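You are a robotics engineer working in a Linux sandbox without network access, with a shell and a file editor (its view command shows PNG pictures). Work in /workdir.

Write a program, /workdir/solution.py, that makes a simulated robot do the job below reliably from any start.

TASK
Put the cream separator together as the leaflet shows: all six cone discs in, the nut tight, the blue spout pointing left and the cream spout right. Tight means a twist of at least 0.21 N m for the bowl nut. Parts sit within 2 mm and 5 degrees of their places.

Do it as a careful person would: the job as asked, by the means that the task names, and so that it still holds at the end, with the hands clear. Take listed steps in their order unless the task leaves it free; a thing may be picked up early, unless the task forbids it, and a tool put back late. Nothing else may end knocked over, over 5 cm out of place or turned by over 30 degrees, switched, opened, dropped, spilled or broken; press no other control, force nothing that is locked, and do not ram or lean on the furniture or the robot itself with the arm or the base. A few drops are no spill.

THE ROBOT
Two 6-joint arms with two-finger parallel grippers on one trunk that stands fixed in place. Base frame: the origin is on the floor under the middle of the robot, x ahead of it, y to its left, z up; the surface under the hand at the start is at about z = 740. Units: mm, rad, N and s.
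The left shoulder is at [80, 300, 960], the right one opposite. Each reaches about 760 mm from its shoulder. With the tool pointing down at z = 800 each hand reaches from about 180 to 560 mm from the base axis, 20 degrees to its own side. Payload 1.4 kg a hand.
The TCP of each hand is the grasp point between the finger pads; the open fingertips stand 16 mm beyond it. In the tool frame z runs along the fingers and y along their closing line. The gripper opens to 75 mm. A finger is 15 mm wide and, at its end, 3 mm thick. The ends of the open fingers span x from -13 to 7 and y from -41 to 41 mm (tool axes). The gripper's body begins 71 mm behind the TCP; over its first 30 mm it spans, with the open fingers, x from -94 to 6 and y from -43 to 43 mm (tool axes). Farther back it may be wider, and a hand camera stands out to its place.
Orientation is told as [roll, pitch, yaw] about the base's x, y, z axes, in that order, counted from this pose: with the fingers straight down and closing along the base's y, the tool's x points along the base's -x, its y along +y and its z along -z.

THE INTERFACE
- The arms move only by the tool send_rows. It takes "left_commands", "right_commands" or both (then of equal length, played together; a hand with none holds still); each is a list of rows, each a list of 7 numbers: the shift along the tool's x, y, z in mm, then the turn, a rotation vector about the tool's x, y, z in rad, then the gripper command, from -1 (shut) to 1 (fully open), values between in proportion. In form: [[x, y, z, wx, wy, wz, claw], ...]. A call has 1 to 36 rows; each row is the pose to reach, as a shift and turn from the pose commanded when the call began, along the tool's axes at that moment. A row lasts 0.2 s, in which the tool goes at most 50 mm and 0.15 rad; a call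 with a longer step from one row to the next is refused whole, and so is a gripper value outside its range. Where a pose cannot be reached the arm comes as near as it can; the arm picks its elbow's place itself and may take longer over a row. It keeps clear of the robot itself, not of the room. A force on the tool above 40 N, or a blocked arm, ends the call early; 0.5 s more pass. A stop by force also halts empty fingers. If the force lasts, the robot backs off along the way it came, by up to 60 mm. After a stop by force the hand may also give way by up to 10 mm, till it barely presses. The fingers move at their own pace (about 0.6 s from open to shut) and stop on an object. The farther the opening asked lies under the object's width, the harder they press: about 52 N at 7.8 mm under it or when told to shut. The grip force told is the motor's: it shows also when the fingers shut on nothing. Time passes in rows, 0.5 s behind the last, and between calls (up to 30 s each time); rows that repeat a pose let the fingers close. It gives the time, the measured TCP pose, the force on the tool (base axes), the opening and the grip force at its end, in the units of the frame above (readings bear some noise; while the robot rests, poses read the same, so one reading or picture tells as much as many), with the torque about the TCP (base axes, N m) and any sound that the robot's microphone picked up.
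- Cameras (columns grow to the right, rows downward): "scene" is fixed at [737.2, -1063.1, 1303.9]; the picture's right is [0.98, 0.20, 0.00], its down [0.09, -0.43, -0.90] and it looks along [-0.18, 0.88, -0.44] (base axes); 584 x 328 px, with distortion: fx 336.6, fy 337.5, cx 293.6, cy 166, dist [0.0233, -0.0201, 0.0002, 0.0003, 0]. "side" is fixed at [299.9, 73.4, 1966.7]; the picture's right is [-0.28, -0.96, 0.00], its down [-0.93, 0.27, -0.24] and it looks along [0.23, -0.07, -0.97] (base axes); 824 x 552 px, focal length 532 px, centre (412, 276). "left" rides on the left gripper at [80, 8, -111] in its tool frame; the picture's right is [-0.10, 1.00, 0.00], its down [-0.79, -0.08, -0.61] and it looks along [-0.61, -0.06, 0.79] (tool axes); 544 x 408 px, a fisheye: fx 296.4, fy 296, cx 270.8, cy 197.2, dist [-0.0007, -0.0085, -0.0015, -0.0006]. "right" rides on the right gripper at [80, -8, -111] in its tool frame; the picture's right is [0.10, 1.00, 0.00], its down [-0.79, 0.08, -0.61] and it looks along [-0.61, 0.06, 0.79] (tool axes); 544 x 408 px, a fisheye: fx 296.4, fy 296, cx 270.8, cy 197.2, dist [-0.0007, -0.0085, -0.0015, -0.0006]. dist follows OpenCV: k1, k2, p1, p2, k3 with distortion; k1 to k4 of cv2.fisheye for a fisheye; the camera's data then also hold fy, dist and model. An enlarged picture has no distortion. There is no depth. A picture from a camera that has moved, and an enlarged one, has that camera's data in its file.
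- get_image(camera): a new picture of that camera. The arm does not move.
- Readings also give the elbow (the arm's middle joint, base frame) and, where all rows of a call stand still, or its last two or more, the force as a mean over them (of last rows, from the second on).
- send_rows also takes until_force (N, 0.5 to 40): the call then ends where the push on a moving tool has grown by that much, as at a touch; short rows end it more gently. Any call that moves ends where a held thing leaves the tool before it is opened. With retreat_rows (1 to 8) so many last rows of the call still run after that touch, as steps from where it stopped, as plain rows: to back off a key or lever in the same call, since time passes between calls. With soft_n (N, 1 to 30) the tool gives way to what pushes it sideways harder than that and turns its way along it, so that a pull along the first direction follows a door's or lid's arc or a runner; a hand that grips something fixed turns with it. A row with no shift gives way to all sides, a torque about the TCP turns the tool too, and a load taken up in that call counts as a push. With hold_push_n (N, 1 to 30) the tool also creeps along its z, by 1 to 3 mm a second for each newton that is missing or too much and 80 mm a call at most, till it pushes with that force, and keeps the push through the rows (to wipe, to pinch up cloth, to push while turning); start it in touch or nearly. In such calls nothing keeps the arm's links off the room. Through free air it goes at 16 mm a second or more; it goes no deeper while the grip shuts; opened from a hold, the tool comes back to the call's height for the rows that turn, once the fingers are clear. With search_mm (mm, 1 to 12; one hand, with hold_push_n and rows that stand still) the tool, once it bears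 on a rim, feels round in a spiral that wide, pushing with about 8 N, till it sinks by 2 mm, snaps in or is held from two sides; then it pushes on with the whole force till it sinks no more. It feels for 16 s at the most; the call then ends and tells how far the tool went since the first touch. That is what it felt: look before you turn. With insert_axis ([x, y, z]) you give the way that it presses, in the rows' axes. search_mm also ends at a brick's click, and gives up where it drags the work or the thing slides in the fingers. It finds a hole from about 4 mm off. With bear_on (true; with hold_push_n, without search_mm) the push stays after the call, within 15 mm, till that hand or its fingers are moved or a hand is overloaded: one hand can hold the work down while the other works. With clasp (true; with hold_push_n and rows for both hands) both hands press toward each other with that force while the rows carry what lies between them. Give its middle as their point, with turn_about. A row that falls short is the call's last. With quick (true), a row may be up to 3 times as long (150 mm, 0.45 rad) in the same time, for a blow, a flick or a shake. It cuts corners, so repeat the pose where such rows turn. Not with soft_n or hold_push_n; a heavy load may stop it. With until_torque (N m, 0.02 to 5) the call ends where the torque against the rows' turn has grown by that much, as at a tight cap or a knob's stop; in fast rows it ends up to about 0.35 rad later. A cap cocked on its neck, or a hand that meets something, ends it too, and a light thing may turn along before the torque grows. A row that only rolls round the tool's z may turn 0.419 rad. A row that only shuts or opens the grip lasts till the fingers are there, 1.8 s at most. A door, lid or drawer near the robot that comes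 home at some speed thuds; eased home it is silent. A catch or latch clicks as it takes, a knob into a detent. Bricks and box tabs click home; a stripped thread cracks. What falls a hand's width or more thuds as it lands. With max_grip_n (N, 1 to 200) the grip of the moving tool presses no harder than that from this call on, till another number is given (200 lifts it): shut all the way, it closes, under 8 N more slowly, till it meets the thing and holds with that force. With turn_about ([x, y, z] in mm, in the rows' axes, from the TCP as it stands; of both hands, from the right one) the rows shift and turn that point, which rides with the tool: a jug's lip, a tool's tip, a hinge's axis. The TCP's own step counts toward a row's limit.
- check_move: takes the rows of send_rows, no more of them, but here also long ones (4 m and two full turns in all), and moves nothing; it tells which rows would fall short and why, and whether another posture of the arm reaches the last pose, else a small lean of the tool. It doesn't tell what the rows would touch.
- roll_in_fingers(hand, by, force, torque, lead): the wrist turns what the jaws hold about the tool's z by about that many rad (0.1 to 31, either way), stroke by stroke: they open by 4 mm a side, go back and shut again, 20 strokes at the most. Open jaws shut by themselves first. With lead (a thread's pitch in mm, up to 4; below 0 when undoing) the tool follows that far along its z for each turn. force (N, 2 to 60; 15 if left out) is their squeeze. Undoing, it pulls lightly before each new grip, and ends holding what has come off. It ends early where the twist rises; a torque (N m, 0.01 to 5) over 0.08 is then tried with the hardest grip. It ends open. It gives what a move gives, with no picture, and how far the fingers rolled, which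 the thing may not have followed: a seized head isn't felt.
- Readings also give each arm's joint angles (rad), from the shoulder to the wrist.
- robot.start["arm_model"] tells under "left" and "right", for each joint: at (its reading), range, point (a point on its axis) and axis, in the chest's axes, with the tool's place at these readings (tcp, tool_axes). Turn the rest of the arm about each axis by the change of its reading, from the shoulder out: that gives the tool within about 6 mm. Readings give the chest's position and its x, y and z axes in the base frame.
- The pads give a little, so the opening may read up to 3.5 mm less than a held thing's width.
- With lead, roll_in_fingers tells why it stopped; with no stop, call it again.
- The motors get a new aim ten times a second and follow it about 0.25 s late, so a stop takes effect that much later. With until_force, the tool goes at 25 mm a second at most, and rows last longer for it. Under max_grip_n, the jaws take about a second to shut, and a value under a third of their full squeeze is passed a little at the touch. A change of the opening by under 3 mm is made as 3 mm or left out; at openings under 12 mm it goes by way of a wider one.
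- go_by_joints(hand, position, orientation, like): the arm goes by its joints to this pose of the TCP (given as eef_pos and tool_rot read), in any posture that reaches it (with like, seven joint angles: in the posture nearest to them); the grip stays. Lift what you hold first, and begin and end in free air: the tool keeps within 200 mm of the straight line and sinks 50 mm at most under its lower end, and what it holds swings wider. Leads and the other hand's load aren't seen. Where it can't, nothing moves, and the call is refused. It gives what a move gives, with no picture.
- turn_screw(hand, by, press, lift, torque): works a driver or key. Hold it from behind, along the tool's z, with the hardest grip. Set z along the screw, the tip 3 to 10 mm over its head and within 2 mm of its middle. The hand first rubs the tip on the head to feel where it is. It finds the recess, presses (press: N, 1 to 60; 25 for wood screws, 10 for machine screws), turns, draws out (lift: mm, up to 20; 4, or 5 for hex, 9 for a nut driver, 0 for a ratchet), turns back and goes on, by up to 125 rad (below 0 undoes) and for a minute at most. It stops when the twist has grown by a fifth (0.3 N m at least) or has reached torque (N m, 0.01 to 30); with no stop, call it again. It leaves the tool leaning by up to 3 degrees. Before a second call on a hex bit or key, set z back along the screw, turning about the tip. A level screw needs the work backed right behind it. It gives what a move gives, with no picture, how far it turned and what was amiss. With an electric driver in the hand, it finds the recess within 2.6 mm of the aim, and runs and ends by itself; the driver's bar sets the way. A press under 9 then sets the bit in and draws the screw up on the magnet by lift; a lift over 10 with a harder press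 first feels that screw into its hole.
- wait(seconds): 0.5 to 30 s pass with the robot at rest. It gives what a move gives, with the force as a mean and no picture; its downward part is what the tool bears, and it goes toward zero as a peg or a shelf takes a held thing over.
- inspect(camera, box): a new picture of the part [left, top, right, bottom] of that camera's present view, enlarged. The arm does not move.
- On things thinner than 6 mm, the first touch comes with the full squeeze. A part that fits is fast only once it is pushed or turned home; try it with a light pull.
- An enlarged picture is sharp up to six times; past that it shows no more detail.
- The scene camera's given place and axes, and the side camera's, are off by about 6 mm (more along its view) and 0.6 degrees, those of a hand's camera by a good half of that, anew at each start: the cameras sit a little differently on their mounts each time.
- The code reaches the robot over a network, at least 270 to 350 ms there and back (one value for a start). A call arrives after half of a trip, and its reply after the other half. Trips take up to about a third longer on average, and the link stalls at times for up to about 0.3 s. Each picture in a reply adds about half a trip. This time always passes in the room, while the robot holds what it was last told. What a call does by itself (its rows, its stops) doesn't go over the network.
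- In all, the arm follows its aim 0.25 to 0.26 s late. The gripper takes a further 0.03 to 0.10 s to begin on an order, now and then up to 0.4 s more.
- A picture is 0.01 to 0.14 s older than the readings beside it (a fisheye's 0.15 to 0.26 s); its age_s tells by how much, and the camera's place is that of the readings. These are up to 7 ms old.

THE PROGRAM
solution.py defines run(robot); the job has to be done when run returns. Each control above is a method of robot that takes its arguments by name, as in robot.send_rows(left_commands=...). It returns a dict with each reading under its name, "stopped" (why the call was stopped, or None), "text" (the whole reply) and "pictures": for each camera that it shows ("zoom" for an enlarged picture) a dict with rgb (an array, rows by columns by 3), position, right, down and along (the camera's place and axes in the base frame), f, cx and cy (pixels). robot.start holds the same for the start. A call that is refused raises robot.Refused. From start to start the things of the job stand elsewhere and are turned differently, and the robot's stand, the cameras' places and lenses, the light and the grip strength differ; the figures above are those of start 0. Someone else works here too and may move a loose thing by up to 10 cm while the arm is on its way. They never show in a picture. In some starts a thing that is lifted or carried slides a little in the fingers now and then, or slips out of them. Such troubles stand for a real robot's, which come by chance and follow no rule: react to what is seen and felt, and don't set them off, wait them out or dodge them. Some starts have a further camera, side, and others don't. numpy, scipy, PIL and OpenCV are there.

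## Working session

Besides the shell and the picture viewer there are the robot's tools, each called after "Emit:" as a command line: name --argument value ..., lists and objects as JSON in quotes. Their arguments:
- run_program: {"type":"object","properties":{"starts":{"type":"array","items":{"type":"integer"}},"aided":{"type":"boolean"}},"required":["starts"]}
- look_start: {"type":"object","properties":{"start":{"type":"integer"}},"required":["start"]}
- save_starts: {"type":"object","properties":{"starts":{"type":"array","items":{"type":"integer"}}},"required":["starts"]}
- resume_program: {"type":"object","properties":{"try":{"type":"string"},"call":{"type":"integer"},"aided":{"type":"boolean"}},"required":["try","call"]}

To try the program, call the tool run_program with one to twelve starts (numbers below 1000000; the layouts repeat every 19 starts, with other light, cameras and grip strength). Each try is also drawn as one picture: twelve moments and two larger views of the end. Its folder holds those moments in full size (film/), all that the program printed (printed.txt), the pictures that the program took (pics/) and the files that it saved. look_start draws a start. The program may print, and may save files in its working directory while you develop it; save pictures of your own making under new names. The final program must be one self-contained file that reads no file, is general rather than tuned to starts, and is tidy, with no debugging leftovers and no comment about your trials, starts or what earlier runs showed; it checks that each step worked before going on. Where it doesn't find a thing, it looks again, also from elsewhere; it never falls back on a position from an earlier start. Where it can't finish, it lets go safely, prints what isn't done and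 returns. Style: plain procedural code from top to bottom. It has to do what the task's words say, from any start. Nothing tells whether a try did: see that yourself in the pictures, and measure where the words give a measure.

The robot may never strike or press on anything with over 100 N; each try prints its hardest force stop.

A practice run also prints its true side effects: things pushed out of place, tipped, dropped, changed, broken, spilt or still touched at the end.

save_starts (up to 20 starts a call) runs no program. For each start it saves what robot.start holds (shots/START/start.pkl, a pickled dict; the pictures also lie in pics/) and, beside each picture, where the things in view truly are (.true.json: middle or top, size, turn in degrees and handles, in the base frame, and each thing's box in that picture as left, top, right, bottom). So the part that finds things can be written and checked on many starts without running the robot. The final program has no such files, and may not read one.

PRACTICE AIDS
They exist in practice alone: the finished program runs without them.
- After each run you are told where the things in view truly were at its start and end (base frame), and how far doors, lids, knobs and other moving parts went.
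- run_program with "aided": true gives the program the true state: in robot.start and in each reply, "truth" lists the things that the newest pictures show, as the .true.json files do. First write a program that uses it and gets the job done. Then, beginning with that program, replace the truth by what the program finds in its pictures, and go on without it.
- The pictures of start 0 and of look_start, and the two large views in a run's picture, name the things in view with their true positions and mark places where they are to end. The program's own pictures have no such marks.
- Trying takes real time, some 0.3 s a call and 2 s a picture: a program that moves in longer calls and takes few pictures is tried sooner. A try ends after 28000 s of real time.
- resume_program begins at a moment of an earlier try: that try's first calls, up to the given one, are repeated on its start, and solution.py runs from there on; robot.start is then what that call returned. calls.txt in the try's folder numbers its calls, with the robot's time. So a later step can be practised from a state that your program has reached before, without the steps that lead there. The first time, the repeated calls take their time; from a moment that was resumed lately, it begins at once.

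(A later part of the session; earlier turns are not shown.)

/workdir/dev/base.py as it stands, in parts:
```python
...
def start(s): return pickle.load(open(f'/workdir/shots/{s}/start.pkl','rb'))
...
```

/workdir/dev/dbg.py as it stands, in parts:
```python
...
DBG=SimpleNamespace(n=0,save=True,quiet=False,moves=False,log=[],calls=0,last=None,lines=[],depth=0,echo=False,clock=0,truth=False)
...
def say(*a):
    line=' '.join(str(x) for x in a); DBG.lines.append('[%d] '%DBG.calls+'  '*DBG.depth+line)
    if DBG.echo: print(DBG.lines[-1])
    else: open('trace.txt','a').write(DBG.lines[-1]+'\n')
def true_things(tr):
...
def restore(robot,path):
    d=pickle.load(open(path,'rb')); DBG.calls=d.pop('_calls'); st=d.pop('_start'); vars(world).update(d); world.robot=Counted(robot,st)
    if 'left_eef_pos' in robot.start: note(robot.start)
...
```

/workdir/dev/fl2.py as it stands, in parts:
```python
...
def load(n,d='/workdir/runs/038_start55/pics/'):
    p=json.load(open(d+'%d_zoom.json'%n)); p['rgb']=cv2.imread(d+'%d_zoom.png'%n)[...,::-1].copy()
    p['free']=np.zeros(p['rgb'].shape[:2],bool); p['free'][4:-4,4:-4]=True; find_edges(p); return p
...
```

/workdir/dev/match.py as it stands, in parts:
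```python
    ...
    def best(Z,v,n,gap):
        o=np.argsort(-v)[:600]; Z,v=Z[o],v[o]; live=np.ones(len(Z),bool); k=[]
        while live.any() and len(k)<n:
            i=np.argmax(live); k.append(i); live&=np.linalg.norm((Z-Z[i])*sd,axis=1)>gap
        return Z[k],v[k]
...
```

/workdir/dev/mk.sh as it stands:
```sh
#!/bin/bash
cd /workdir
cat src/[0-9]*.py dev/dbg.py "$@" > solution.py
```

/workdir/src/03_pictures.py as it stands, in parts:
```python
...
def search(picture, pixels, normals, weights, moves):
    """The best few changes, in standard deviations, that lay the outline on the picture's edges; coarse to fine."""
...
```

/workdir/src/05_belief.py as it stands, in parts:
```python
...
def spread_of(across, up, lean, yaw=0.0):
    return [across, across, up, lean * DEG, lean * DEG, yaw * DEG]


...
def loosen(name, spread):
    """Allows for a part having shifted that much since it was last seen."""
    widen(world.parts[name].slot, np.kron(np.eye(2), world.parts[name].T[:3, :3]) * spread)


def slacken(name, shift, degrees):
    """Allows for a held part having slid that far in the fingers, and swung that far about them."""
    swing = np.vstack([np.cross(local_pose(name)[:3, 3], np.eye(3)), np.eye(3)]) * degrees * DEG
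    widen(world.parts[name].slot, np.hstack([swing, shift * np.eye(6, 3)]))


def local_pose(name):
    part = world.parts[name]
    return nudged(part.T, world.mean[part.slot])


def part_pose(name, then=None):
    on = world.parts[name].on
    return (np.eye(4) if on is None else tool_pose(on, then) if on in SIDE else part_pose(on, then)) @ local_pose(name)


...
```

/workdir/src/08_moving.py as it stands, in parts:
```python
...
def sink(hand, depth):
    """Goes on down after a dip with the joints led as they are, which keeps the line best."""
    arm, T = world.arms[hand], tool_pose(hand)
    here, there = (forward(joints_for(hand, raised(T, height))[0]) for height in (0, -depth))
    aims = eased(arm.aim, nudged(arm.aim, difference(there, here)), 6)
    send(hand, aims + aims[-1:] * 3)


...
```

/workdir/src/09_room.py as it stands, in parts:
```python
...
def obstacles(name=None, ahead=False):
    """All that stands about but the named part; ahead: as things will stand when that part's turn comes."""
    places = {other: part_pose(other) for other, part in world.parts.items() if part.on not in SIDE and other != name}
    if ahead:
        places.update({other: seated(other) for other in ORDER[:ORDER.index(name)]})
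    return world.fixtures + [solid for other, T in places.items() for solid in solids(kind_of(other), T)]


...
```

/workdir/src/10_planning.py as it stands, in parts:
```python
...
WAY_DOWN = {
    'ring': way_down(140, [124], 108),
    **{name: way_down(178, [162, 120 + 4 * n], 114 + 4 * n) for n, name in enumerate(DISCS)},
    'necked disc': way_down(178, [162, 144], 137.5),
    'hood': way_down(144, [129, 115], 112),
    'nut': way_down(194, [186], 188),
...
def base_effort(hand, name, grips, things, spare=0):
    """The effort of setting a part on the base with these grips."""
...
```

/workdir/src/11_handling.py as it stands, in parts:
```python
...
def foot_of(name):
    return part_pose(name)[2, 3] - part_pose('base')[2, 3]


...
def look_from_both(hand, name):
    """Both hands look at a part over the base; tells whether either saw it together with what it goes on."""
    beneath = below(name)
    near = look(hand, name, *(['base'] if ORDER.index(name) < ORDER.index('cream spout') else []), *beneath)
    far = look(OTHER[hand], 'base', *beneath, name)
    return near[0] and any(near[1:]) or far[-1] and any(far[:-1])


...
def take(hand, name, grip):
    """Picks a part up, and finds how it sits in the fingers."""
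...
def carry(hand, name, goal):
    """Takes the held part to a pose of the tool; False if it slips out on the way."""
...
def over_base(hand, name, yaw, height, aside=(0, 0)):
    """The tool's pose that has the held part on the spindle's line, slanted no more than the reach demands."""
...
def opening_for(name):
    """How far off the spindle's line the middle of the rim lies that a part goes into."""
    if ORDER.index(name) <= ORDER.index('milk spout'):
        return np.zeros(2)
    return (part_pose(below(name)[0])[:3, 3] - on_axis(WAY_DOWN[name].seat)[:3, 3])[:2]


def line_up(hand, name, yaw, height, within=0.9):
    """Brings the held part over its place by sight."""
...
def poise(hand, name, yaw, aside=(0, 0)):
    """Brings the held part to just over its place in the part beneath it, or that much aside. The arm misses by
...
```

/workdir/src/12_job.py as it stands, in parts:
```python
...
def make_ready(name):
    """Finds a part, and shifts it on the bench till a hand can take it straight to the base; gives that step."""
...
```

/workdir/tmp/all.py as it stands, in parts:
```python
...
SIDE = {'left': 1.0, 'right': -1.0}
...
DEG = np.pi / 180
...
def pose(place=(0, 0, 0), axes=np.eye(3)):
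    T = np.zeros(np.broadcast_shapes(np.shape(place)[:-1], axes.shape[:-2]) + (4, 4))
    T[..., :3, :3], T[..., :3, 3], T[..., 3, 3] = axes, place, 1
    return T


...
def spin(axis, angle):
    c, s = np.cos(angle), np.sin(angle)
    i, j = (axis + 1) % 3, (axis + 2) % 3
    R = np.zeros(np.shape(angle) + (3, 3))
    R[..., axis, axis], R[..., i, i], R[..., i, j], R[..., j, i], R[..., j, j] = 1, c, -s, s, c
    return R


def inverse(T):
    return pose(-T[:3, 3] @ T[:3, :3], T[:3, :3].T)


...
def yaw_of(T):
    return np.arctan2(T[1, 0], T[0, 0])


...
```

```bash
cd /workdir && cat > dev/nest2.py <<'EOF'
import sys,glob,re,os,numpy as np
np.set_printoptions(suppress=True,precision=1,linewidth=170,floatmode='fixed')
SEAT={'milk':100,'cream':136.15,'chamber':172.2,'can':220.2,'float':198.2}
v=lambda s:np.array([float(x) for x in s.split()])
rows=[]
for d in sorted(sum([glob.glob('/workdir/runs/%s*'%a) for a in sys.argv[2:]],[])):
    cur=None
    for l in open(d+'/trace.txt'):
        m=re.search(r'set_on (\w)\w+ '+sys.argv[1],l)
        if m: hand=m[1]
        m=re.search(r'(poised|sunk (-?\d+)|LETGO) %s[a-z ]* \[(.*?)\] axis \[(.*?)\]'%sys.argv[1],l)
        if 'opening [' in l and cur is not None and 'O' not in cur: cur['O']=v(l.split('opening [')[1].split(']')[0])
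        if not m: continue
        if m[1]=='poised':
            if cur: cur['ok']=False; rows.append(cur)
            cur=dict(run=os.path.basename(d),hand=hand,P=v(m[3]),A=v(m[4]))
        elif m[1]=='LETGO':
            if cur: cur['ok']=True; cur['L']=v(m[3]); rows.append(cur); cur=None
        elif int(m[2])>0: cur.setdefault('S',[]).append((v(m[3]),v(m[4])))
s=SEAT[sys.argv[1]]
for r in rows:
    print(r['run'][:3],r['run'][9:],r['hand'],'OK ' if r['ok'] else '   ','po',r['P'][:2]-r['O'],'h%4.1f'%(r['P'][2]-s),'ax',r['A'],*['| %s h%4.1f'%(S[:2]-r['O'],S[2]-s) for S,A in r['S']],'ax',r['S'][-1][1],*(['go',r['L'][:2]-r['O'],'h%.1f'%(r['L'][2]-s)] if r['ok'] else []))
EOF
python dev/nest2.py chamber 052 049
```

```text
049 137 r     po [-0.1  0.6] h 8.7 ax [-0.3 -0.1] | [0.8 1.2] h 3.4 | [1.0 1.3] h 3.2 ax [-0.7 -0.2]
049 137 r OK  po [ 0.3 -0.5] h 8.5 ax [-0.1 -0.1] | [-0.6  0.4] h-0.5 ax [-0.0 -0.1] go [-0.6  0.0] h-0.2
049 138 r     po [ 0.2 -0.2] h10.8 ax [-0.2  0.1] | [0.9 0.5] h 4.1 | [1.5 0.6] h 3.6 ax [-0.8 -0.3]
049 138 r     po [ 0.0 -0.3] h 8.5 ax [-0.0 -0.1] | [0.2 0.9] h 4.2 | [0.9 1.0] h 4.2 ax [-0.7 -0.5]
049 138 r OK  po [ 0.4 -0.6] h 9.8 ax [-0.3 -0.1] | [ 0.7 -0.1] h 5.0 | [1.3 0.6] h 4.2 ax [-0.8 -0.3] go [-1.8 -0.2] h1.2
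049 140 r     po [0.1 0.2] h 7.9 ax [-0.2 -0.1] | [2.1 1.7] h 5.3 | [3.9 2.2] h 5.3 ax [-1.3 -0.5]
049 140 r OK  po [-0.4 -0.3] h10.9 ax [ 0.1 -0.0] | [-0.1 -0.3] h 0.2 ax [-0.1 -0.1] go [0.1 0.1] h0.5
049 141 r     po [ 0.5 -0.1] h11.3 ax [-0.2 -0.0] | [2.7 1.2] h 5.0 | [3.3 1.1] h 4.7 ax [-1.3 -0.3]
049 141 r     po [0.2 0.5] h 8.6 ax [-0.2 -0.1] | [1.2 1.2] h 5.0 | [1.2 1.2] h 4.7 ax [-0.9 -0.4]
049 141 r     po [-0.1 -0.4] h 9.5 ax [-0.2  0.0] | [ 0.6 -0.3] h 3.6 | [ 1.2 -0.4] h 3.1 ax [-0.8 -0.2]
049 141 r     po [0.8 0.4] h10.9 ax [-0.3 -0.0] | [1.1 0.4] h 3.8 | [1.1 0.8] h 3.6 ax [-0.5 -0.1]
049 141 r OK  po [-0.8  0.2] h 9.6 ax [-0.1 -0.1] | [-0.1  0.4] h 2.2 | [0.1 0.3] h 0.5 ax [-0.4 -0.2] go [0.1 0.8] h0.9
049 142 r     po [ 0.6 -0.2] h10.6 ax [ 0.1 -0.0] | [2.9 1.0] h 3.7 | [2.9 1.1] h 3.6 ax [-0.6 -0.3]
049 142 r     po [ 0.0 -0.6] h 8.5 ax [-0.0  0.1] | [ 0.6 -0.1] h 3.8 | [0.5 0.4] h 3.5 ax [-0.4 -0.1]
049 142 r OK  po [ 0.1 -0.6] h 9.8 ax [-0.1  0.2] | [ 0.7 -0.4] h 3.0 | [ 0.3 -0.3] h 0.1 ax [-0.3  0.2] go [0.2 0.4] h0.4
049 143 r     po [0.9 0.8] h10.2 ax [-3.0 -1.3] | [0.8 0.5] h 4.9 | [1.6 0.6] h 4.6 ax [-3.7 -1.7]
049 143 r     po [ 0.0 -0.2] h10.4 ax [-3.4 -2.0] | [2.4 0.3] h 5.2 | [2.5 0.7] h 5.4 ax [-4.4 -2.5]
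049 143 r     po [ 0.1 -1.0] h 9.5 ax [-3.1 -0.7] | [2.3 0.5] h 4.1 | [2.5 0.3] h 4.6 ax [-4.0 -1.3]
049 143 r     po [0.8 1.3] h 9.8 ax [-3.6 -1.9] | [2.7 2.5] h 6.2 | [4.4 3.0] h 6.1 ax [-5.0 -2.6]
049 143 r     po [-0.6 -0.5] h 9.4 ax [-3.8 -1.1] | [0.8 0.6] h 4.8 | [1.2 1.2] h 5.1 ax [-4.8 -1.6]
049 143 r     po [-0.2 -1.4] h 8.2 ax [-3.9 -0.8] | [ 1.0 -0.2] h 5.0 | [1.5 0.9] h 4.9 ax [-4.7 -1.3]
049 143 r     po [-0.4  0.3] h 9.1 ax [-3.8 -1.5] | [2.1 0.5] h 5.2 | [2.0 1.2] h 4.9 ax [-4.6 -1.9]
049 143 r OK  po [-0.1 -0.5] h 7.4 ax [-3.9 -2.6] | [ 0.8 -0.5] h 5.3 | [ 1.3 -0.1] h 5.5 ax [-4.7 -3.0] go [-0.4 -0.2] h8.2
049 144 r     po [0.0 0.4] h 7.6 ax [-0.0 -0.1] | [0.9 0.3] h 3.9 | [1.2 0.3] h 3.5 ax [-0.4 -0.2]
049 144 r     po [0.2 0.2] h 7.9 ax [-0.0  0.2] | [-0.1 -0.3] h 4.1 | [-0.1  0.2] h 4.0 ax [-0.0  0.2]
049 144 r     po [ 0.1 -0.2] h 9.0 ax [-0.1  0.1] | [ 1.0 -0.1] h 4.6 | [0.7 0.2] h 4.0 ax [-0.5  0.0]
049 144 r     po [0.7 0.2] h 9.5 ax [-0.1  0.0] | [5.2 2.0] h 5.6 | [6.1 2.7] h 5.4 ax [-1.5 -0.6]
049 144 r OK  po [-0.6  0.4] h10.6 ax [-0.3 -0.0] | [0.8 1.6] h 0.7 ax [-0.4 -0.0] go [0.6 0.7] h0.6
049 145 r OK  po [0.3 0.1] h 8.6 ax [0.0 0.0] | [-0.1  1.5] h 0.0 ax [0.1 0.0] go [0.5 0.1] h0.1
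052 143 r     po [ 1.0 -1.7] h 6.8 ax [0.2 0.2] | [ 1.2 -0.9] h 6.6 | [ 0.8 -0.4] h 6.4 ax [-0.6 -0.2]
052 143 r     po [ 0.0 -1.0] h 8.9 ax [-0.7 -0.2] | [3.4 1.0] h 5.6 | [3.6 1.5] h 5.5 ax [-1.8 -0.8]
052 143 r     po [ 0.3 -1.0] h10.1 ax [-1.0 -0.3] | [ 1.2 -0.6] h 4.1 | [ 1.4 -0.7] h 3.6 ax [-1.5 -0.7]
052 143 r     po [0.8 0.3] h10.0 ax [-1.1 -0.4] | [1.7 0.7] h 3.9 | [1.7 0.8] h 3.7 ax [-1.6 -0.8]
052 143 r     po [-0.8  0.3] h 8.7 ax [-1.3 -0.4] | [0.5 0.7] h 4.7 | [0.6 1.0] h 4.6 ax [-1.9 -0.8]
052 143 r OK  po [ 1.1 -1.0] h 9.9 ax [-2.2 -1.0] | [1.7 0.1] h 2.6 | [ 2.3 -0.2] h 2.6 ax [-2.7 -1.3] go [-0.7  0.2] h2.2
052 153 r     po [-0.5  0.4] h 7.4 ax [-0.1 -0.2] | [1.0 0.5] h 3.6 | [1.1 0.9] h 3.2 ax [-0.5 -0.3]
052 153 r     po [ 0.2 -0.6] h 8.8 ax [ 0.1 -0.0] | [ 0.6 -0.3] h 4.7 | [ 0.1 -0.4] h 4.3 ax [-0.4 -0.1]
052 153 r     po [ 0.3 -0.6] h 7.0 ax [-0.2  0.0] | [5.6 0.9] h 6.1 | [7.0 1.4] h 6.0 ax [-2.0 -0.4]
052 153 r     po [0.3 0.8] h12.3 ax [-0.2 -0.1] | [4.2 1.1] h 5.0 | [3.9 1.1] h 4.4 ax [-1.6 -0.4]
052 153 r OK  po [-0.9 -0.7] h 5.2 ax [0.0 0.0] | [-0.5 -0.3] h 2.1 | [-0.5 -0.3] h 1.6 ax [-0.2 -0.0] go [-0.6 -0.4] h1.8
052 165 r     po [ 0.3 -0.2] h 8.0 ax [-2.8 -1.0] | [0.7 0.8] h 3.5 | [1.2 0.6] h 3.7 ax [-3.6 -1.4]
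052 165 r     po [-0.2 -0.7] h 9.3 ax [-2.6 -1.4] | [1.1 0.0] h 3.8 | [1.6 0.7] h 4.1 ax [-3.4 -1.8]
052 165 r     po [-0.4 -0.6] h 8.6 ax [-2.6 -0.5] | [2.3 0.8] h 4.5 | [2.2 0.7] h 4.4 ax [-3.4 -0.9]
052 165 r OK  po [ 0.1 -0.4] h 8.9 ax [-2.7 -1.1] | [1.7 0.9] h 4.2 | [1.8 1.1] h 4.3 ax [-3.3 -1.4] go [-0.9 -0.1] h2.0
052 168 r     po [0.7 0.0] h10.6 ax [-0.3 -0.3] | [1.6 0.8] h 4.4 | [1.8 0.6] h 4.2 ax [-0.7 -0.4]
052 168 r     po [ 0.0 -0.5] h 8.3 ax [0.1 0.0] | [3.6 0.3] h 5.8 | [6.1 0.7] h 5.9 ax [-1.4 -0.4]
052 168 r OK  po [ 0.3 -0.5] h 9.3 ax [ 0.1 -0.0] | [ 0.1 -0.7] h 1.3 ax [-0.1 -0.2] go [0.0 0.0] h1.3
052 169 r OK  po [ 0.0 -0.1] h10.9 ax [-0.1 -0.2] | [ 0.2 -0.2] h 0.3 ax [-0.2 -0.2] go [-0.1  0.1] h0.4
052 170 r     po [0.3 0.1] h 9.1 ax [-0.1  0.2] | [2.0 0.9] h 3.4 | [2.1 0.8] h 3.2 ax [-0.6  0.1]
052 170 r OK  po [ 0.4 -0.6] h 9.0 ax [-0.1  0.1] | [ 0.5 -0.2] h 2.0 | [ 0.6 -0.4] h 0.1 ax [-0.4 -0.1] go [0.3 0.3] h0.7
```

```bash
cd /workdir && cat >> dev/nest2.py <<'EOF'
EOF
sed -i 's/^for r in rows:$/for r in rows if len(rows)<0 or os.environ.get("V") else []:/' dev/nest2.py; cat >> dev/nest2.py <<'EOF'
for ok in (True,False):
    R=[r for r in rows if (r['ok'] and r['S'][-1][0][2]-s<2.5)==ok and np.abs(r['A']).max()<1.5]
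    P=np.array([r['P'][:2]-r['O'] for r in R]); S=np.array([r['S'][0][0][:2]-r['O'] for r in R])
    if len(R): print(sys.argv[1],'ok' if ok else 'caught',len(R),'poised mean',np.round(P.mean(0),2).tolist(),'sd',P.std(0),'sunk median',np.round(np.median(S,0),2).tolist(),'sd',S.std(0),'drift',np.round(np.median(S-P,0),2).tolist(), *(['go',np.round(np.mean([r['L'][:2]-r['O'] for r in R],0),2).tolist()] if ok else []))
EOF
for n in milk cream chamber can; do python dev/nest2.py $n 052 049 048 047 046 2>&1 | tail -2; done; grep -h "^\[[0-9]*\]   TRUTH.*chamber" runs/052_start*/trace.txt | sed 's/necked disc[^|]*| //; s/hood[^|]*| //; s/| nut.*//' | cut -c1-200
```

```text
             ~~~~^^^^^^^^^^^^^^^^
FileNotFoundError: [Errno 2] No such file or directory: '/workdir/runs/047_start0/trace.txt'
             ~~~~^^^^^^^^^^^^^^^^
FileNotFoundError: [Errno 2] No such file or directory: '/workdir/runs/047_start0/trace.txt'
             ~~~~^^^^^^^^^^^^^^^^
FileNotFoundError: [Errno 2] No such file or directory: '/workdir/runs/047_start0/trace.txt'
             ~~~~^^^^^^^^^^^^^^^^
FileNotFoundError: [Errno 2] No such file or directory: '/workdir/runs/047_start0/trace.txt'
[735]   TRUTH milk spout [646.4  49. ] z840 t0 y89.0 | cream spout [645.6  49. ] z876 t0 y-91.0 | chamber [645.  49.] z912 t0 
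[767]   TRUTH milk spout [646.4  49. ] z840 t0 y89.0 | cream spout [645.6  49. ] z876 t0 y-91.0 | chamber [645.  49.] z912 t0 | float [645.  48.] z938 t0 
[871]   TRUTH milk spout [646.4  50. ] z840 t0 y89.0 | cream spout [645.6  50. ] z876 t0 y-91.0 | chamber [645.  50.] z912 t0 | float [646.  50.] z938 t0 | can [645.  50.] z960 t0 
[749]   TRUTH milk spout [ 645.6 -150. ] z840 t0 y91.0 | cream spout [ 645.4 -150. ] z876 t0 y-89.0 | chamber [ 645. -151.] z912 t0 
[781]   TRUTH milk spout [ 645.6 -150. ] z840 t0 y91.0 | cream spout [ 645.4 -150. ] z876 t0 y-89.0 | chamber [ 645. -151.] z912 t0 | float [ 645. -150.] z938 t0 
[806]   TRUTH milk spout [ 645.6 -150. ] z840 t0 y91.0 | cream spout [ 645.4 -150. ] z876 t0 y-89.0 | chamber [ 645. -151.] z912 t0 | float [ 645. -151.] z938 t0 
[852]   TRUTH milk spout [ 645.6 -150. ] z840 t0 y91.0 | cream spout [ 645.4 -150. ] z876 t0 y-89.0 | chamber [ 645. -150.] z912 t0 | float [ 645. -151.] z938 t0 | can [ 645. -150.] z960 t0 
[985]   TRUTH milk spout [643.4  49. ] z840 t0 y89.0 | cream spout [642.6  49. ] z876 t0 y-91.0 | chamber [642.  49.] z912 t0 
[1038]   TRUTH milk spout [643.4  49. ] z840 t0 y89.0 | cream spout [642.6  49. ] z876 t0 y-91.0 | chamber [642.  49.] z912 t0 | float [641.  48.] z938 t0 
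[1083]   TRUTH milk spout [643.4  49. ] z840 t0 y89.0 | cream spout [642.6  49. ] z876 t0 y-91.0 | chamber [642.  49.] z912 t0 | float [642.  49.] z938 t0 
[1205]   TRUTH milk spout [643.4  49. ] z840 t0 y89.0 | cream spout [644.  50.] z876 t0 y-90.0 | chamber [645.  50.] z912 t0 | float [645.  50.] z938 t0 | can [645.  50.] z960 t0 
[597]   TRUTH milk spout [ 646.6 -100. ] z840 t0 y91.0 | cream spout [ 647.4 -100. ] z876 t0 y-89.0 | chamber [ 647. -100.] z912 t0 
[631]   TRUTH milk spout [ 646.6 -100. ] z840 t0 y91.0 | cream spout [ 647.4 -100. ] z876 t0 y-89.0 | chamber [ 647. -100.] z912 t0 | float [ 647. -100.] z938 t0 
[685]   TRUTH milk spout [ 646.6 -100. ] z840 t0 y91.0 | cream spout [ 645.7 -100. ] z876 t0 y-88.0 | chamber [ 646. -100.] z912 t0 | float [ 646. -100.] z938 t0 | can [ 645. -100.] z960 t0 
[587]   TRUTH milk spout [ 595. -198.] z840 t0 y90.0 | cream spout [ 595.4 -199. ] z876 t0 y-89.0 | chamber [ 595. -199.] z912 t0 
[624]   TRUTH milk spout [ 595. -198.] z840 t0 y90.0 | cream spout [ 595.4 -199. ] z876 t0 y-89.0 | chamber [ 595. -199.] z912 t0 | float [ 595. -199.] z938 t0 
[675]   TRUTH milk spout [ 595. -198.] z840 t0 y90.0 | cream spout [ 595.4 -199. ] z876 t0 y-89.0 | chamber [ 595. -199.] z912 t0 | float [ 595. -199.] z938 t0 | can [ 595. -199.] z960 t0 
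[583]   TRUTH milk spout [ 597. -100.] z840 t0 y90.0 | cream spout [596.7 -99. ] z876 t0 y-88.0 | chamber [597. -99.] z912 t0 
[610]   TRUTH milk spout [ 597. -100.] z840 t0 y90.0 | cream spout [596.7 -99. ] z876 t0 y-88.0 | chamber [597. -99.] z912 t0 | float [597. -99.] z938 t0 
[657]   TRUTH milk spout [ 597. -100.] z840 t0 y90.0 | cream spout [596.7 -99. ] z876 t0 y-88.0 | chamber [ 596. -100.] z912 t0 | float [ 596. -100.] z938 t0 | can [ 596. -100.] z960 t0 
```

```bash
cd /workdir && for n in milk cream chamber can; do python dev/nest2.py $n 052 049 048_start11 048_start12[14] 048_start13 2>&1 | tail -2; done; grep -n "wiggled\|SITS chamber" runs/052_start165/trace.txt | tail -5 | cut -c1-120; sed -n '/CHECKPOINT can/,$p' runs/052_start170/trace.txt | grep "gauge\|wiggled\|SITS" | cut -c1-120
```

```text
milk ok 25 poised mean [-0.06, -0.13] sd [0.3 0.4] sunk median [0.6, -0.1] sd [0.8 0.6] drift [0.7, -0.1] go [0.42, -0.16]
milk caught 9 poised mean [-0.09, 0.02] sd [0.3 0.4] sunk median [0.8, 0.1] sd [1.0 1.1] drift [0.6, 0.1]
cream ok 25 poised mean [-0.06, 0.03] sd [0.4 0.5] sunk median [0.1, 0.1] sd [0.5 0.5] drift [0.2, 0.2] go [0.18, 0.17]
cream caught 5 poised mean [-0.22, -0.24] sd [0.3 0.5] sunk median [0.1, -0.1] sd [0.5 0.7] drift [0.6, -0.3]
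chamber ok 17 poised mean [-0.1, -0.19] sd [0.4 0.5] sunk median [0.2, -0.2] sd [0.4 0.7] drift [0.3, 0.2] go [0.09, 0.24]
chamber caught 33 poised mean [0.16, -0.2] sd [0.4 0.6] sunk median [1.1, 0.5] sd [1.4 0.7] drift [0.9, 0.5]
can ok 20 poised mean [-0.08, 0.21] sd [0.3 0.5] sunk median [-0.05, 0.5] sd [0.4 0.4] drift [0.05, 0.3] go [-2.16, 0.01]
can caught 4 poised mean [0.22, 0.6] sd [0.1 0.6] sunk median [0.85, 0.7] sd [0.6 0.7] drift [0.5, 0.4]
1305:[1160]       wiggled True r tcp [ 576.2   97.4 1038.6] open 5.6 F [2.9 2.8 2.7]
1312:[1167]       wiggled True r tcp [ 576.3   97.  1038.9] open 5.6 F [1.7 2.5 0.6]
1319:[1174]       wiggled True r tcp [ 576.2   97.1 1038.8] open 5.6 F [0.4 0.8 0. ]
1326:[1181]       wiggled True r tcp [ 576.5   96.9 1038.8] open 5.6 F [-3.1 -1.  -2. ]
1333:[1188]       wiggled True r tcp [ 575.9   97.5 1038.7] open 5.6 F [3.  2.  2.2]
[642]       wiggled True r tcp [ 600.4 -186.1 1040.3] open 4.7 F [-0.5  0.3 -0.4]
[643]       gauge l chamber [1.4, 0.5]
[644]       wiggled True r tcp [ 600.2 -186.4 1040.7] open 4.7 F [ 3.4  0.6 -0.7]
[645]       gauge l chamber [1.32, 0.36]
[646]       wiggled True r tcp [ 600.1 -187.  1040.5] open 4.7 F [ 3.8  0.7 -0.4]
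[647]       gauge l chamber [1.3, 0.41]
[648]       wiggled True r tcp [ 598.7 -187.4 1040.6] open 4.7 F [4.  0.4 1.4]
[649]       gauge l chamber [0.26, 0.26]
[650]       wiggled True r tcp [ 598.6 -187.1 1040.3] open 4.7 F [ 1.1  0.7 -0.7]
[657]   gauge l r chamber [0.47, 0.07]
[657]   SITS can 0.33 [ -0.1   0.8 220.3] lean 0.1 yaw 44.9
```

```bash
cd /workdir && grep "CHECKPOINT \(chamber\|can\)" runs/052_start1{68,70,69,53}/trace.txt; cat > dev/nx.py <<'EOF'
import glob
def tr(n):
    for k,T,t in true_things(DBG.truth):
        if k==n: return T[:3,3]
    return np.full(3,np.nan)
def run(robot):
    at=np.array(robot.start['right_eef_pos']); best=None
    for f in glob.glob('/workdir/runs/052_start*/world_*.pkl'):
        w=pickle.load(open(f,'rb')); e=sum(np.abs(w['arms'][h].read[:3,3]-robot.start[h+'_eef_pos']).sum() for h in SIDE)
        if best is None or e<best[0]: best=(e,f)
    restore(robot,best[1]); say('RESTORED',best); DBG.save=False
    name='chamber'; step=make_ready(name); hand=step.hand; take(hand,name,step.grip)
    turns=np.arange(96)*3.75*DEG
    costs=base_effort(hand,name,pose(axes=spin(2,turns))@inverse(local_pose(name)),obstacles(),spare=3); yaw0=turns[costs.argmin()]
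    carry(hand,name,over_base(hand,name,yaw0,WAY_DOWN[name].arrival)); line_up(hand,name,yaw0,WAY_DOWN[name].arrival,1.2)
    down=WAY_DOWN[name]; dice=np.random.default_rng(1)
    grid=[(x,y) for x in (-2,-1,0,1) for y in (-1.5,-0.5,0.5,1.5)]*2; dice.shuffle(grid)
    for k,aside in enumerate(grid):
        yaw=yaw0+dice.uniform(-7,7)*DEG
        poise(hand,name,yaw,np.array(aside)); P=(inverse(part_pose('base'))@part_pose(name))[:3,3]; O=opening_for(name)
        sink(hand,np.clip(foot_of(name)-down.seat+0.5,5,15)); S=(inverse(part_pose('base'))@part_pose(name))[:3,3]
        if foot_of(name)>down.seat+1.5: sink(hand,2.5)
        slacken(name,0.5,0.7); loosen('cream spout',spread_of(0.4,0,0)); look_from_both(hand,name)
        E=(inverse(part_pose('base'))@part_pose(name))[:3,3]; t=tr('chamber')-tr('cream spout')
        say('RES %5.1f %5.1f h %4.1f | %5.1f %5.1f h %4.1f | %5.1f %5.1f h %4.1f | true %5.1f %5.1f h %4.1f | yaw %5.1f %s'%(*(P[:2]-O),P[2]-down.seat,*(S[:2]-O),S[2]-down.seat,*(E[:2]-opening_for(name)),E[2]-down.seat,*t[:2],t[2]-36,yaw_of(part_pose(name))/DEG,'IN' if E[2]<down.seat+2.5 else ''))
        sink(hand,-8)
EOF
dev/mk.sh dev/full.py dev/nx.py
```

```text
runs/052_start168/trace.txt:[519] CHECKPOINT chamber clock 1353
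runs/052_start168/trace.txt:[631] CHECKPOINT can clock 1618
runs/052_start170/trace.txt:[533] CHECKPOINT chamber clock 1433
runs/052_start170/trace.txt:[610] CHECKPOINT can clock 1617
runs/052_start169/trace.txt:[561] CHECKPOINT chamber clock 1417
runs/052_start169/trace.txt:[624] CHECKPOINT can clock 1568
runs/052_start153/trace.txt:[646] CHECKPOINT chamber clock 1666
runs/052_start153/trace.txt:[806] CHECKPOINT can clock 2046
```

Emit:
resume_program --try "052_start168" --call 519 --aided true

```text
start 168: the program ran to its end; ended at 2667 s after 548 calls; force stops 0; side effects: sep chamber is still touched; picture: runs/053_start168/film.png
truly, at the start (base frame, mm): sealing ring middle [460.0, 315.0, 762.0], turned -90.0 degrees; cone disc middle [460.0, 227.0, 769.0], turned -90.0 degrees; cone disc middle [459.0, 139.0, 769.0], turned -90.0 degrees; cone disc middle [458.0, 51.0, 769.0], turned -90.0 degrees; cone disc middle [550.0, 315.0, 769.0], turned -90.0 degrees; cone disc middle [550.0, 227.0, 769.0], turned -90.0 degrees; cone disc middle [549.0, 139.0, 769.0], turned -90.0 degrees; necked disc middle [548.0, 51.0, 778.0], turned -90.0 degrees; bowl hood middle [504.0, -50.0, 773.0], turned -74.0 degrees; milk spout middle [703.0, 119.0, 770.0], turned -74.0 degrees; cream spout middle [499.0, -261.0, 761.0], turned -88.0 degrees; float chamber middle [687.0, -230.0, 768.0], turned 79.0 degrees; float middle [523.0, -422.0, 752.0], turned 68.0 degrees; milk can middle [713.0, -546.0, 783.0], turned 29.0 degrees; bowl nut middle [418.0, -70.0, 746.0], turned -66.0 degrees; peg board middle [504.0, 183.0, 760.0], turned -90.0 degrees
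truly, at the end (base frame, mm): sealing ring middle [645.0, -100.0, 850.0], turned -163.0 degrees; cone disc middle [645.0, -100.0, 871.0], turned -130.0 degrees; cone disc middle [645.0, -100.0, 867.0], turned -128.0 degrees; cone disc middle [645.0, -100.0, 863.0], turned -112.0 degrees; cone disc middle [645.0, -100.0, 879.0], turned -107.0 degrees; cone disc middle [645.0, -100.0, 882.0], turned -116.0 degrees; cone disc middle [645.0, -100.0, 875.0], turned -127.0 degrees; necked disc middle [645.0, -100.0, 895.0], turned -106.0 degrees; bowl hood middle [645.0, -100.0, 885.0], turned -85.0 degrees; milk spout middle [646.0, -62.0, 870.0], turned 91.0 degrees; cream spout middle [649.0, -136.0, 897.0], turned -86.0 degrees; float chamber middle [649.0, -97.0, 951.0], turned 53.0 degrees; float middle [523.0, -422.0, 752.0], turned 68.0 degrees; milk can middle [713.0, -546.0, 783.0], turned 29.0 degrees; bowl nut middle [645.0, -100.0, 925.0], turned 6.0 degrees; separator crank middle [736.0, -100.0, 769.0], turned to -0.0 degrees (shut 0.0, open 360.0)
truly, parts that move: separator crank turns from 0 (shut) to 360 (open) degrees: -0 at the start, -0 to -0 on the way, -0 at the end
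```

Emit:
resume_program --try "052_start170" --call 533 --aided true

```text
start 170: the program ran to its end; ended at 2598 s after 516 calls; force stops 0; side effects: sep chamber is still touched; picture: runs/054_start170/film.png
truly, at the start (base frame, mm): sealing ring middle [416.0, 337.0, 762.0], turned -84.0 degrees; cone disc middle [425.0, 250.0, 769.0], turned -84.0 degrees; cone disc middle [434.0, 162.0, 769.0], turned -84.0 degrees; cone disc middle [442.0, 75.0, 769.0], turned -84.0 degrees; cone disc middle [506.0, 346.0, 769.0], turned -84.0 degrees; cone disc middle [514.0, 259.0, 769.0], turned -84.0 degrees; cone disc middle [523.0, 171.0, 769.0], turned -84.0 degrees; necked disc middle [532.0, 84.0, 778.0], turned -84.0 degrees; bowl hood middle [487.0, -72.0, 773.0], turned -28.0 degrees; milk spout middle [660.0, 46.0, 770.0], turned -87.0 degrees; cream spout middle [425.0, -314.0, 761.0], turned -92.0 degrees; float chamber middle [739.0, -239.0, 768.0], turned -20.0 degrees; float middle [430.0, -468.0, 752.0], turned 76.0 degrees; milk can middle [721.0, -487.0, 783.0], turned -80.0 degrees; bowl nut middle [480.0, -169.0, 746.0], turned 69.0 degrees; peg board middle [474.0, 211.0, 760.0], turned -84.0 degrees
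truly, at the end (base frame, mm): sealing ring middle [595.0, -100.0, 850.0], turned -174.0 degrees; cone disc middle [595.0, -100.0, 863.0], turned -128.0 degrees; cone disc middle [595.0, -100.0, 867.0], turned -131.0 degrees; cone disc middle [595.0, -100.0, 871.0], turned -109.0 degrees; cone disc middle [595.0, -100.0, 875.0], turned -100.0 degrees; cone disc middle [595.0, -100.0, 878.0], turned -139.0 degrees; cone disc middle [595.0, -100.0, 882.0], turned -82.0 degrees; necked disc middle [595.0, -100.0, 895.0], turned -107.0 degrees; bowl hood middle [595.0, -101.0, 885.0], turned -44.0 degrees; milk spout middle [597.0, -62.0, 870.0], turned 90.0 degrees; cream spout middle [598.0, -136.0, 897.0], turned -88.0 degrees; float chamber middle [600.0, -96.0, 946.0], turned -4.0 degrees; float middle [430.0, -468.0, 752.0], turned 76.0 degrees; milk can middle [721.0, -487.0, 783.0], turned -80.0 degrees; bowl nut middle [595.0, -100.0, 925.0], turned -162.0 degrees; separator crank middle [686.0, -100.0, 769.0], turned to -0.0 degrees (shut 0.0, open 360.0)
truly, parts that move: separator crank turns from 0 (shut) to 360 (open) degrees: -0 at the start, -0 to -0 on the way, -0 at the end
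```

```bash
cd /workdir; for d in runs/053_start168 runs/054_start170; do grep RES $d/trace.txt | sed 's/.*RES//' | grep -v TORED; echo; done
```

```text
   0.2   0.2 h 10.3 |   0.5   0.3 h  0.5 |   0.9   0.5 h  0.4 | true   1.3   0.0 h  0.0 | yaw -30.3 IN
   1.1  -1.3 h 11.0 |   4.2  -0.3 h  6.0 |   6.0  -0.0 h  6.0 | true   5.3  -1.0 h  4.0 | yaw -29.6 
  -0.8   1.5 h  9.8 |   2.0   2.3 h  5.3 |   3.2   3.3 h  5.5 | true   2.3   2.0 h  3.0 | yaw -22.5 
  -1.8  -0.6 h  9.6 |  -0.3   0.4 h  3.3 |   0.5   0.6 h  0.7 | true   0.3   0.0 h  0.0 | yaw -29.2 IN
  -2.3   1.4 h  9.4 |   0.5   2.4 h  5.3 |   2.0   3.3 h  5.8 | true   1.3   2.0 h  4.0 | yaw -26.2 
   1.8  -1.4 h  9.2 |   3.0  -0.9 h  5.9 |   5.2  -0.3 h  6.2 | true   5.3  -1.0 h  4.0 | yaw -19.8 
   0.2   1.7 h 10.8 |   3.5   3.0 h  5.3 |   5.1   4.3 h  5.6 | true   4.3   3.0 h  3.0 | yaw -19.6 
  -1.9  -1.0 h  9.3 |   0.4   0.3 h  3.7 |   0.7   0.7 h  4.0 | true   0.3   0.0 h  3.0 | yaw -23.3 
  -1.0   1.9 h  8.0 |   1.0   2.4 h  6.2 |   3.3   3.8 h  5.8 | true   2.3   3.0 h  3.0 | yaw -25.6 
  -1.5  -0.7 h  6.5 |  -0.9   0.1 h  2.7 |  -0.6  -0.2 h  1.1 | true  -1.7   0.0 h  0.0 | yaw -29.2 IN
  -0.9  -1.6 h 11.1 |   2.5   0.1 h  5.6 |   3.5  -0.8 h  5.9 | true   2.3  -1.0 h  3.0 | yaw -31.0 
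   1.5   0.2 h 10.3 |   4.7   1.1 h  5.6 |   4.6   2.6 h  5.9 | true   3.3   1.0 h  4.0 | yaw -20.0 
  -0.2  -0.2 h 11.3 |  -0.3  -0.2 h  1.0 |   0.6   0.3 h  1.2 | true  -0.1  -0.9 h  0.0 | yaw -26.1 IN
  -0.6  -1.6 h  9.0 |   3.9   0.2 h  6.0 |   5.1   0.4 h  6.1 | true   3.9   0.1 h  4.0 | yaw -32.0 
   0.9   1.8 h 11.8 |   2.2   1.6 h  5.4 |   2.6   1.1 h  5.3 | true   1.9   0.1 h  4.0 | yaw -24.9 
  -1.7  -0.3 h  9.5 |  -0.3   0.4 h  3.7 |   0.3   0.5 h  3.8 | true  -0.1   0.1 h  3.0 | yaw -22.3 
  -0.1   0.4 h  8.2 |   1.6   0.8 h  5.4 |   1.9   0.7 h  5.4 | true   1.9   0.1 h  4.0 | yaw -24.6 
   1.2  -1.8 h 10.5 |   4.9  -0.5 h  6.2 |   6.8   0.0 h  6.5 | true   5.9  -0.9 h  4.0 | yaw -20.6 
  -0.1   0.5 h 10.3 |   0.8   1.1 h  3.9 |   0.7   0.3 h  3.6 | true  -0.1   0.1 h  3.0 | yaw -32.9 
  -2.2  -0.7 h  7.9 |  -0.2   0.4 h  4.1 |   0.1   0.3 h  3.1 | true  -0.1   0.1 h  2.0 | yaw -25.4 
  -0.6  -0.7 h  9.5 |   0.4  -0.3 h  3.3 |  -0.0  -0.5 h  0.5 | true  -0.1   0.1 h  0.0 | yaw -26.8 IN
   0.3  -1.4 h 11.8 |   5.8  -0.0 h  5.7 |   7.4   0.8 h  5.8 | true   6.9   0.1 h  3.0 | yaw -32.6 
  -2.2  -1.3 h 10.2 |  -0.2   0.2 h  0.8 |   0.2   0.2 h  1.0 | true  -0.1   0.1 h  0.0 | yaw -24.2 IN
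  -0.1  -0.6 h  8.9 |   4.0   1.0 h  5.8 |   5.6   1.0 h  5.9 | true   3.9   0.1 h  3.0 | yaw -20.9 
   1.6   0.9 h  8.4 |   4.6   2.6 h  5.9 |   6.0   2.8 h  5.8 | true   4.9   2.1 h  3.0 | yaw -24.8 
  -1.5   0.7 h  6.3 |  -0.0   1.0 h  4.5 |  -0.1   0.2 h  1.1 | true  -0.1   1.1 h  0.0 | yaw -29.5 IN
  -0.5   0.5 h 11.6 |   1.2   0.9 h  3.6 |   0.8   0.4 h  3.7 | true  -0.1   0.1 h  2.0 | yaw -22.0 
   1.1  -0.2 h  8.9 |   0.9  -0.0 h  0.5 |   0.2  -0.1 h  0.6 | true   0.6   0.1 h  0.0 | yaw -26.0 IN
  -0.1   1.6 h  8.0 |   0.1   1.2 h  3.7 |   0.7   0.3 h  3.1 | true   0.6   0.1 h  2.0 | yaw -26.5 
  -0.5  -0.1 h  9.1 |   3.1   1.0 h  5.6 |   4.4   2.3 h  5.6 | true   3.6   1.1 h  3.0 | yaw -22.4 
  -2.1   2.2 h  6.3 |   0.4   3.1 h  6.1 |   1.3   3.5 h  6.6 | true   0.6   3.1 h  5.0 | yaw -31.1 
   1.1   1.8 h  8.0 |   3.8   3.0 h  6.2 |   4.8   3.0 h  6.0 | true   4.6   3.1 h  4.0 | yaw -21.3 

  -0.2   0.9 h  8.2 |   3.8   1.9 h  5.0 |   4.6   2.9 h  5.4 | true   4.3   3.0 h  2.0 | yaw  11.2 
   1.2  -1.9 h  9.4 |   6.1  -0.1 h  5.9 |   7.5  -0.4 h  6.1 | true   6.3  -1.0 h  3.0 | yaw  11.9 
  -0.8   1.0 h  9.3 |   1.7   1.2 h  3.3 |   0.6   0.6 h  4.0 | true   0.3   0.0 h  2.0 | yaw  18.2 
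  -1.6  -0.8 h  9.2 |   0.6   0.4 h  4.6 |  -0.0   0.4 h  4.6 | true   0.3   0.0 h  3.0 | yaw  11.9 
  -1.8   1.6 h 10.4 |   2.1   3.5 h  5.5 |   3.3   4.5 h  5.8 | true   3.3   3.0 h  2.0 | yaw  15.3 
   0.9  -0.6 h  8.5 |   0.6   0.2 h  3.6 |   0.0  -0.2 h  0.4 | true  -0.4   0.0 h  0.0 | yaw  21.9 IN
  -0.3   1.9 h 10.1 |   3.1   3.1 h  5.3 |   6.3   4.4 h  5.8 | true   6.3   4.0 h  3.0 | yaw  21.4 
  -2.7  -0.3 h  8.6 |  -0.3   0.8 h  4.0 |  -0.0   0.1 h  3.9 | true   0.3   0.0 h  3.0 | yaw  18.0 
  -1.4   0.9 h  8.1 |   3.0   2.3 h  5.1 |   4.6   3.3 h  5.7 | true   4.3   3.0 h  3.0 | yaw  15.6 
  -1.3  -0.0 h  8.0 |   0.3   0.5 h  3.7 |  -0.1  -0.1 h  4.2 | true   0.3   0.0 h  3.0 | yaw  11.7 
  -1.9  -1.6 h  8.8 |  -0.3  -0.2 h  4.1 |  -0.3  -0.1 h  4.2 | true   0.3  -1.0 h  3.0 | yaw  10.1 
   0.9   0.1 h  9.5 |   7.7   1.7 h  5.8 |   8.8   3.1 h  5.9 | true   9.3   3.0 h  3.0 | yaw  21.6 
  -1.3  -1.0 h 12.0 |   0.3   0.4 h  4.2 |  -0.3   0.1 h  4.3 | true   0.3   0.0 h  3.0 | yaw  15.2 
   0.0  -0.9 h  9.7 |   3.1   0.6 h  5.2 |   4.0   2.0 h  5.5 | true   3.3   2.0 h  3.0 | yaw   9.7 
   0.9   1.4 h  9.0 |   1.4   1.6 h  4.7 |   1.1   1.8 h  5.4 | true   0.3   2.0 h  4.0 | yaw  17.5 
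  -1.6  -0.0 h  9.2 |  -0.1   0.7 h  3.5 |  -0.1  -0.0 h  3.8 | true   0.3   0.0 h  3.0 | yaw  18.8 
   0.2  -0.2 h  8.9 |   2.8   0.3 h  5.3 |   3.5   1.7 h  5.5 | true   2.3   2.0 h  4.0 | yaw  16.5 
   1.4  -2.0 h 12.0 |   7.6  -0.6 h  5.9 |   8.7  -0.2 h  6.0 | true   7.3   0.0 h  3.0 | yaw  20.7 
   0.4   0.2 h  8.8 |  -0.0   0.3 h  3.5 |  -0.1  -0.0 h  3.5 | true  -0.7   0.0 h  3.0 | yaw   8.4 
  -1.6  -1.2 h  8.0 |   0.1  -0.3 h  3.8 |  -0.3  -0.1 h  4.0 | true  -0.7   0.0 h  3.0 | yaw  15.1 
  -0.8  -0.3 h  7.3 |   0.2   0.1 h  4.3 |  -0.0   0.2 h  4.0 | true  -0.7   0.0 h  3.0 | yaw  14.2 
   0.5  -0.8 h  9.1 |   0.7  -0.1 h  3.0 |  -0.1   0.1 h  3.6 | true  -0.7   0.0 h  3.0 | yaw   8.7 
  -2.1  -1.8 h 10.3 |   4.2   0.3 h  5.2 |   5.0   0.6 h  5.4 | true   3.9   0.1 h  3.0 | yaw  17.2 
  -0.4  -0.5 h  8.0 |   0.0   0.0 h  3.5 |  -0.2   0.1 h  3.7 | true  -0.7   0.0 h  3.0 | yaw  20.0 
   1.2   0.7 h  8.7 |   3.7   1.8 h  5.3 |   3.9   1.9 h  5.8 | true   3.3   2.0 h  4.0 | yaw  16.7 
  -2.1   1.2 h  9.3 |   1.9   2.6 h  5.5 |   2.4   3.6 h  5.6 | true   1.3   3.0 h  3.0 | yaw  11.8 
  -1.4   0.1 h  7.8 |   0.4   0.4 h  3.9 |   0.0   0.1 h  3.8 | true   0.3   0.0 h  3.0 | yaw  19.9 
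   0.7  -0.0 h  9.4 |   0.5   0.4 h  4.2 |  -0.0   0.0 h  4.4 | true  -0.7   0.0 h  4.0 | yaw  14.6 
   0.3   2.0 h  9.5 |   3.3   3.0 h  5.6 |   4.7   3.9 h  5.8 | true   4.3   3.0 h  3.0 | yaw  15.2 
  -0.9   0.6 h  8.4 |   0.3   0.4 h  3.7 |  -0.0  -0.1 h  4.0 | true   0.3   0.0 h  3.0 | yaw  18.5 
  -1.6   1.6 h  9.6 |   2.0   3.7 h  5.3 |   3.7   4.9 h  5.6 | true   3.3   4.0 h  2.0 | yaw  10.3 
   0.8   2.0 h 10.5 |   4.7   4.0 h  5.1 |   6.6   4.4 h  5.9 | true   6.3   4.0 h  3.0 | yaw  19.5 
```

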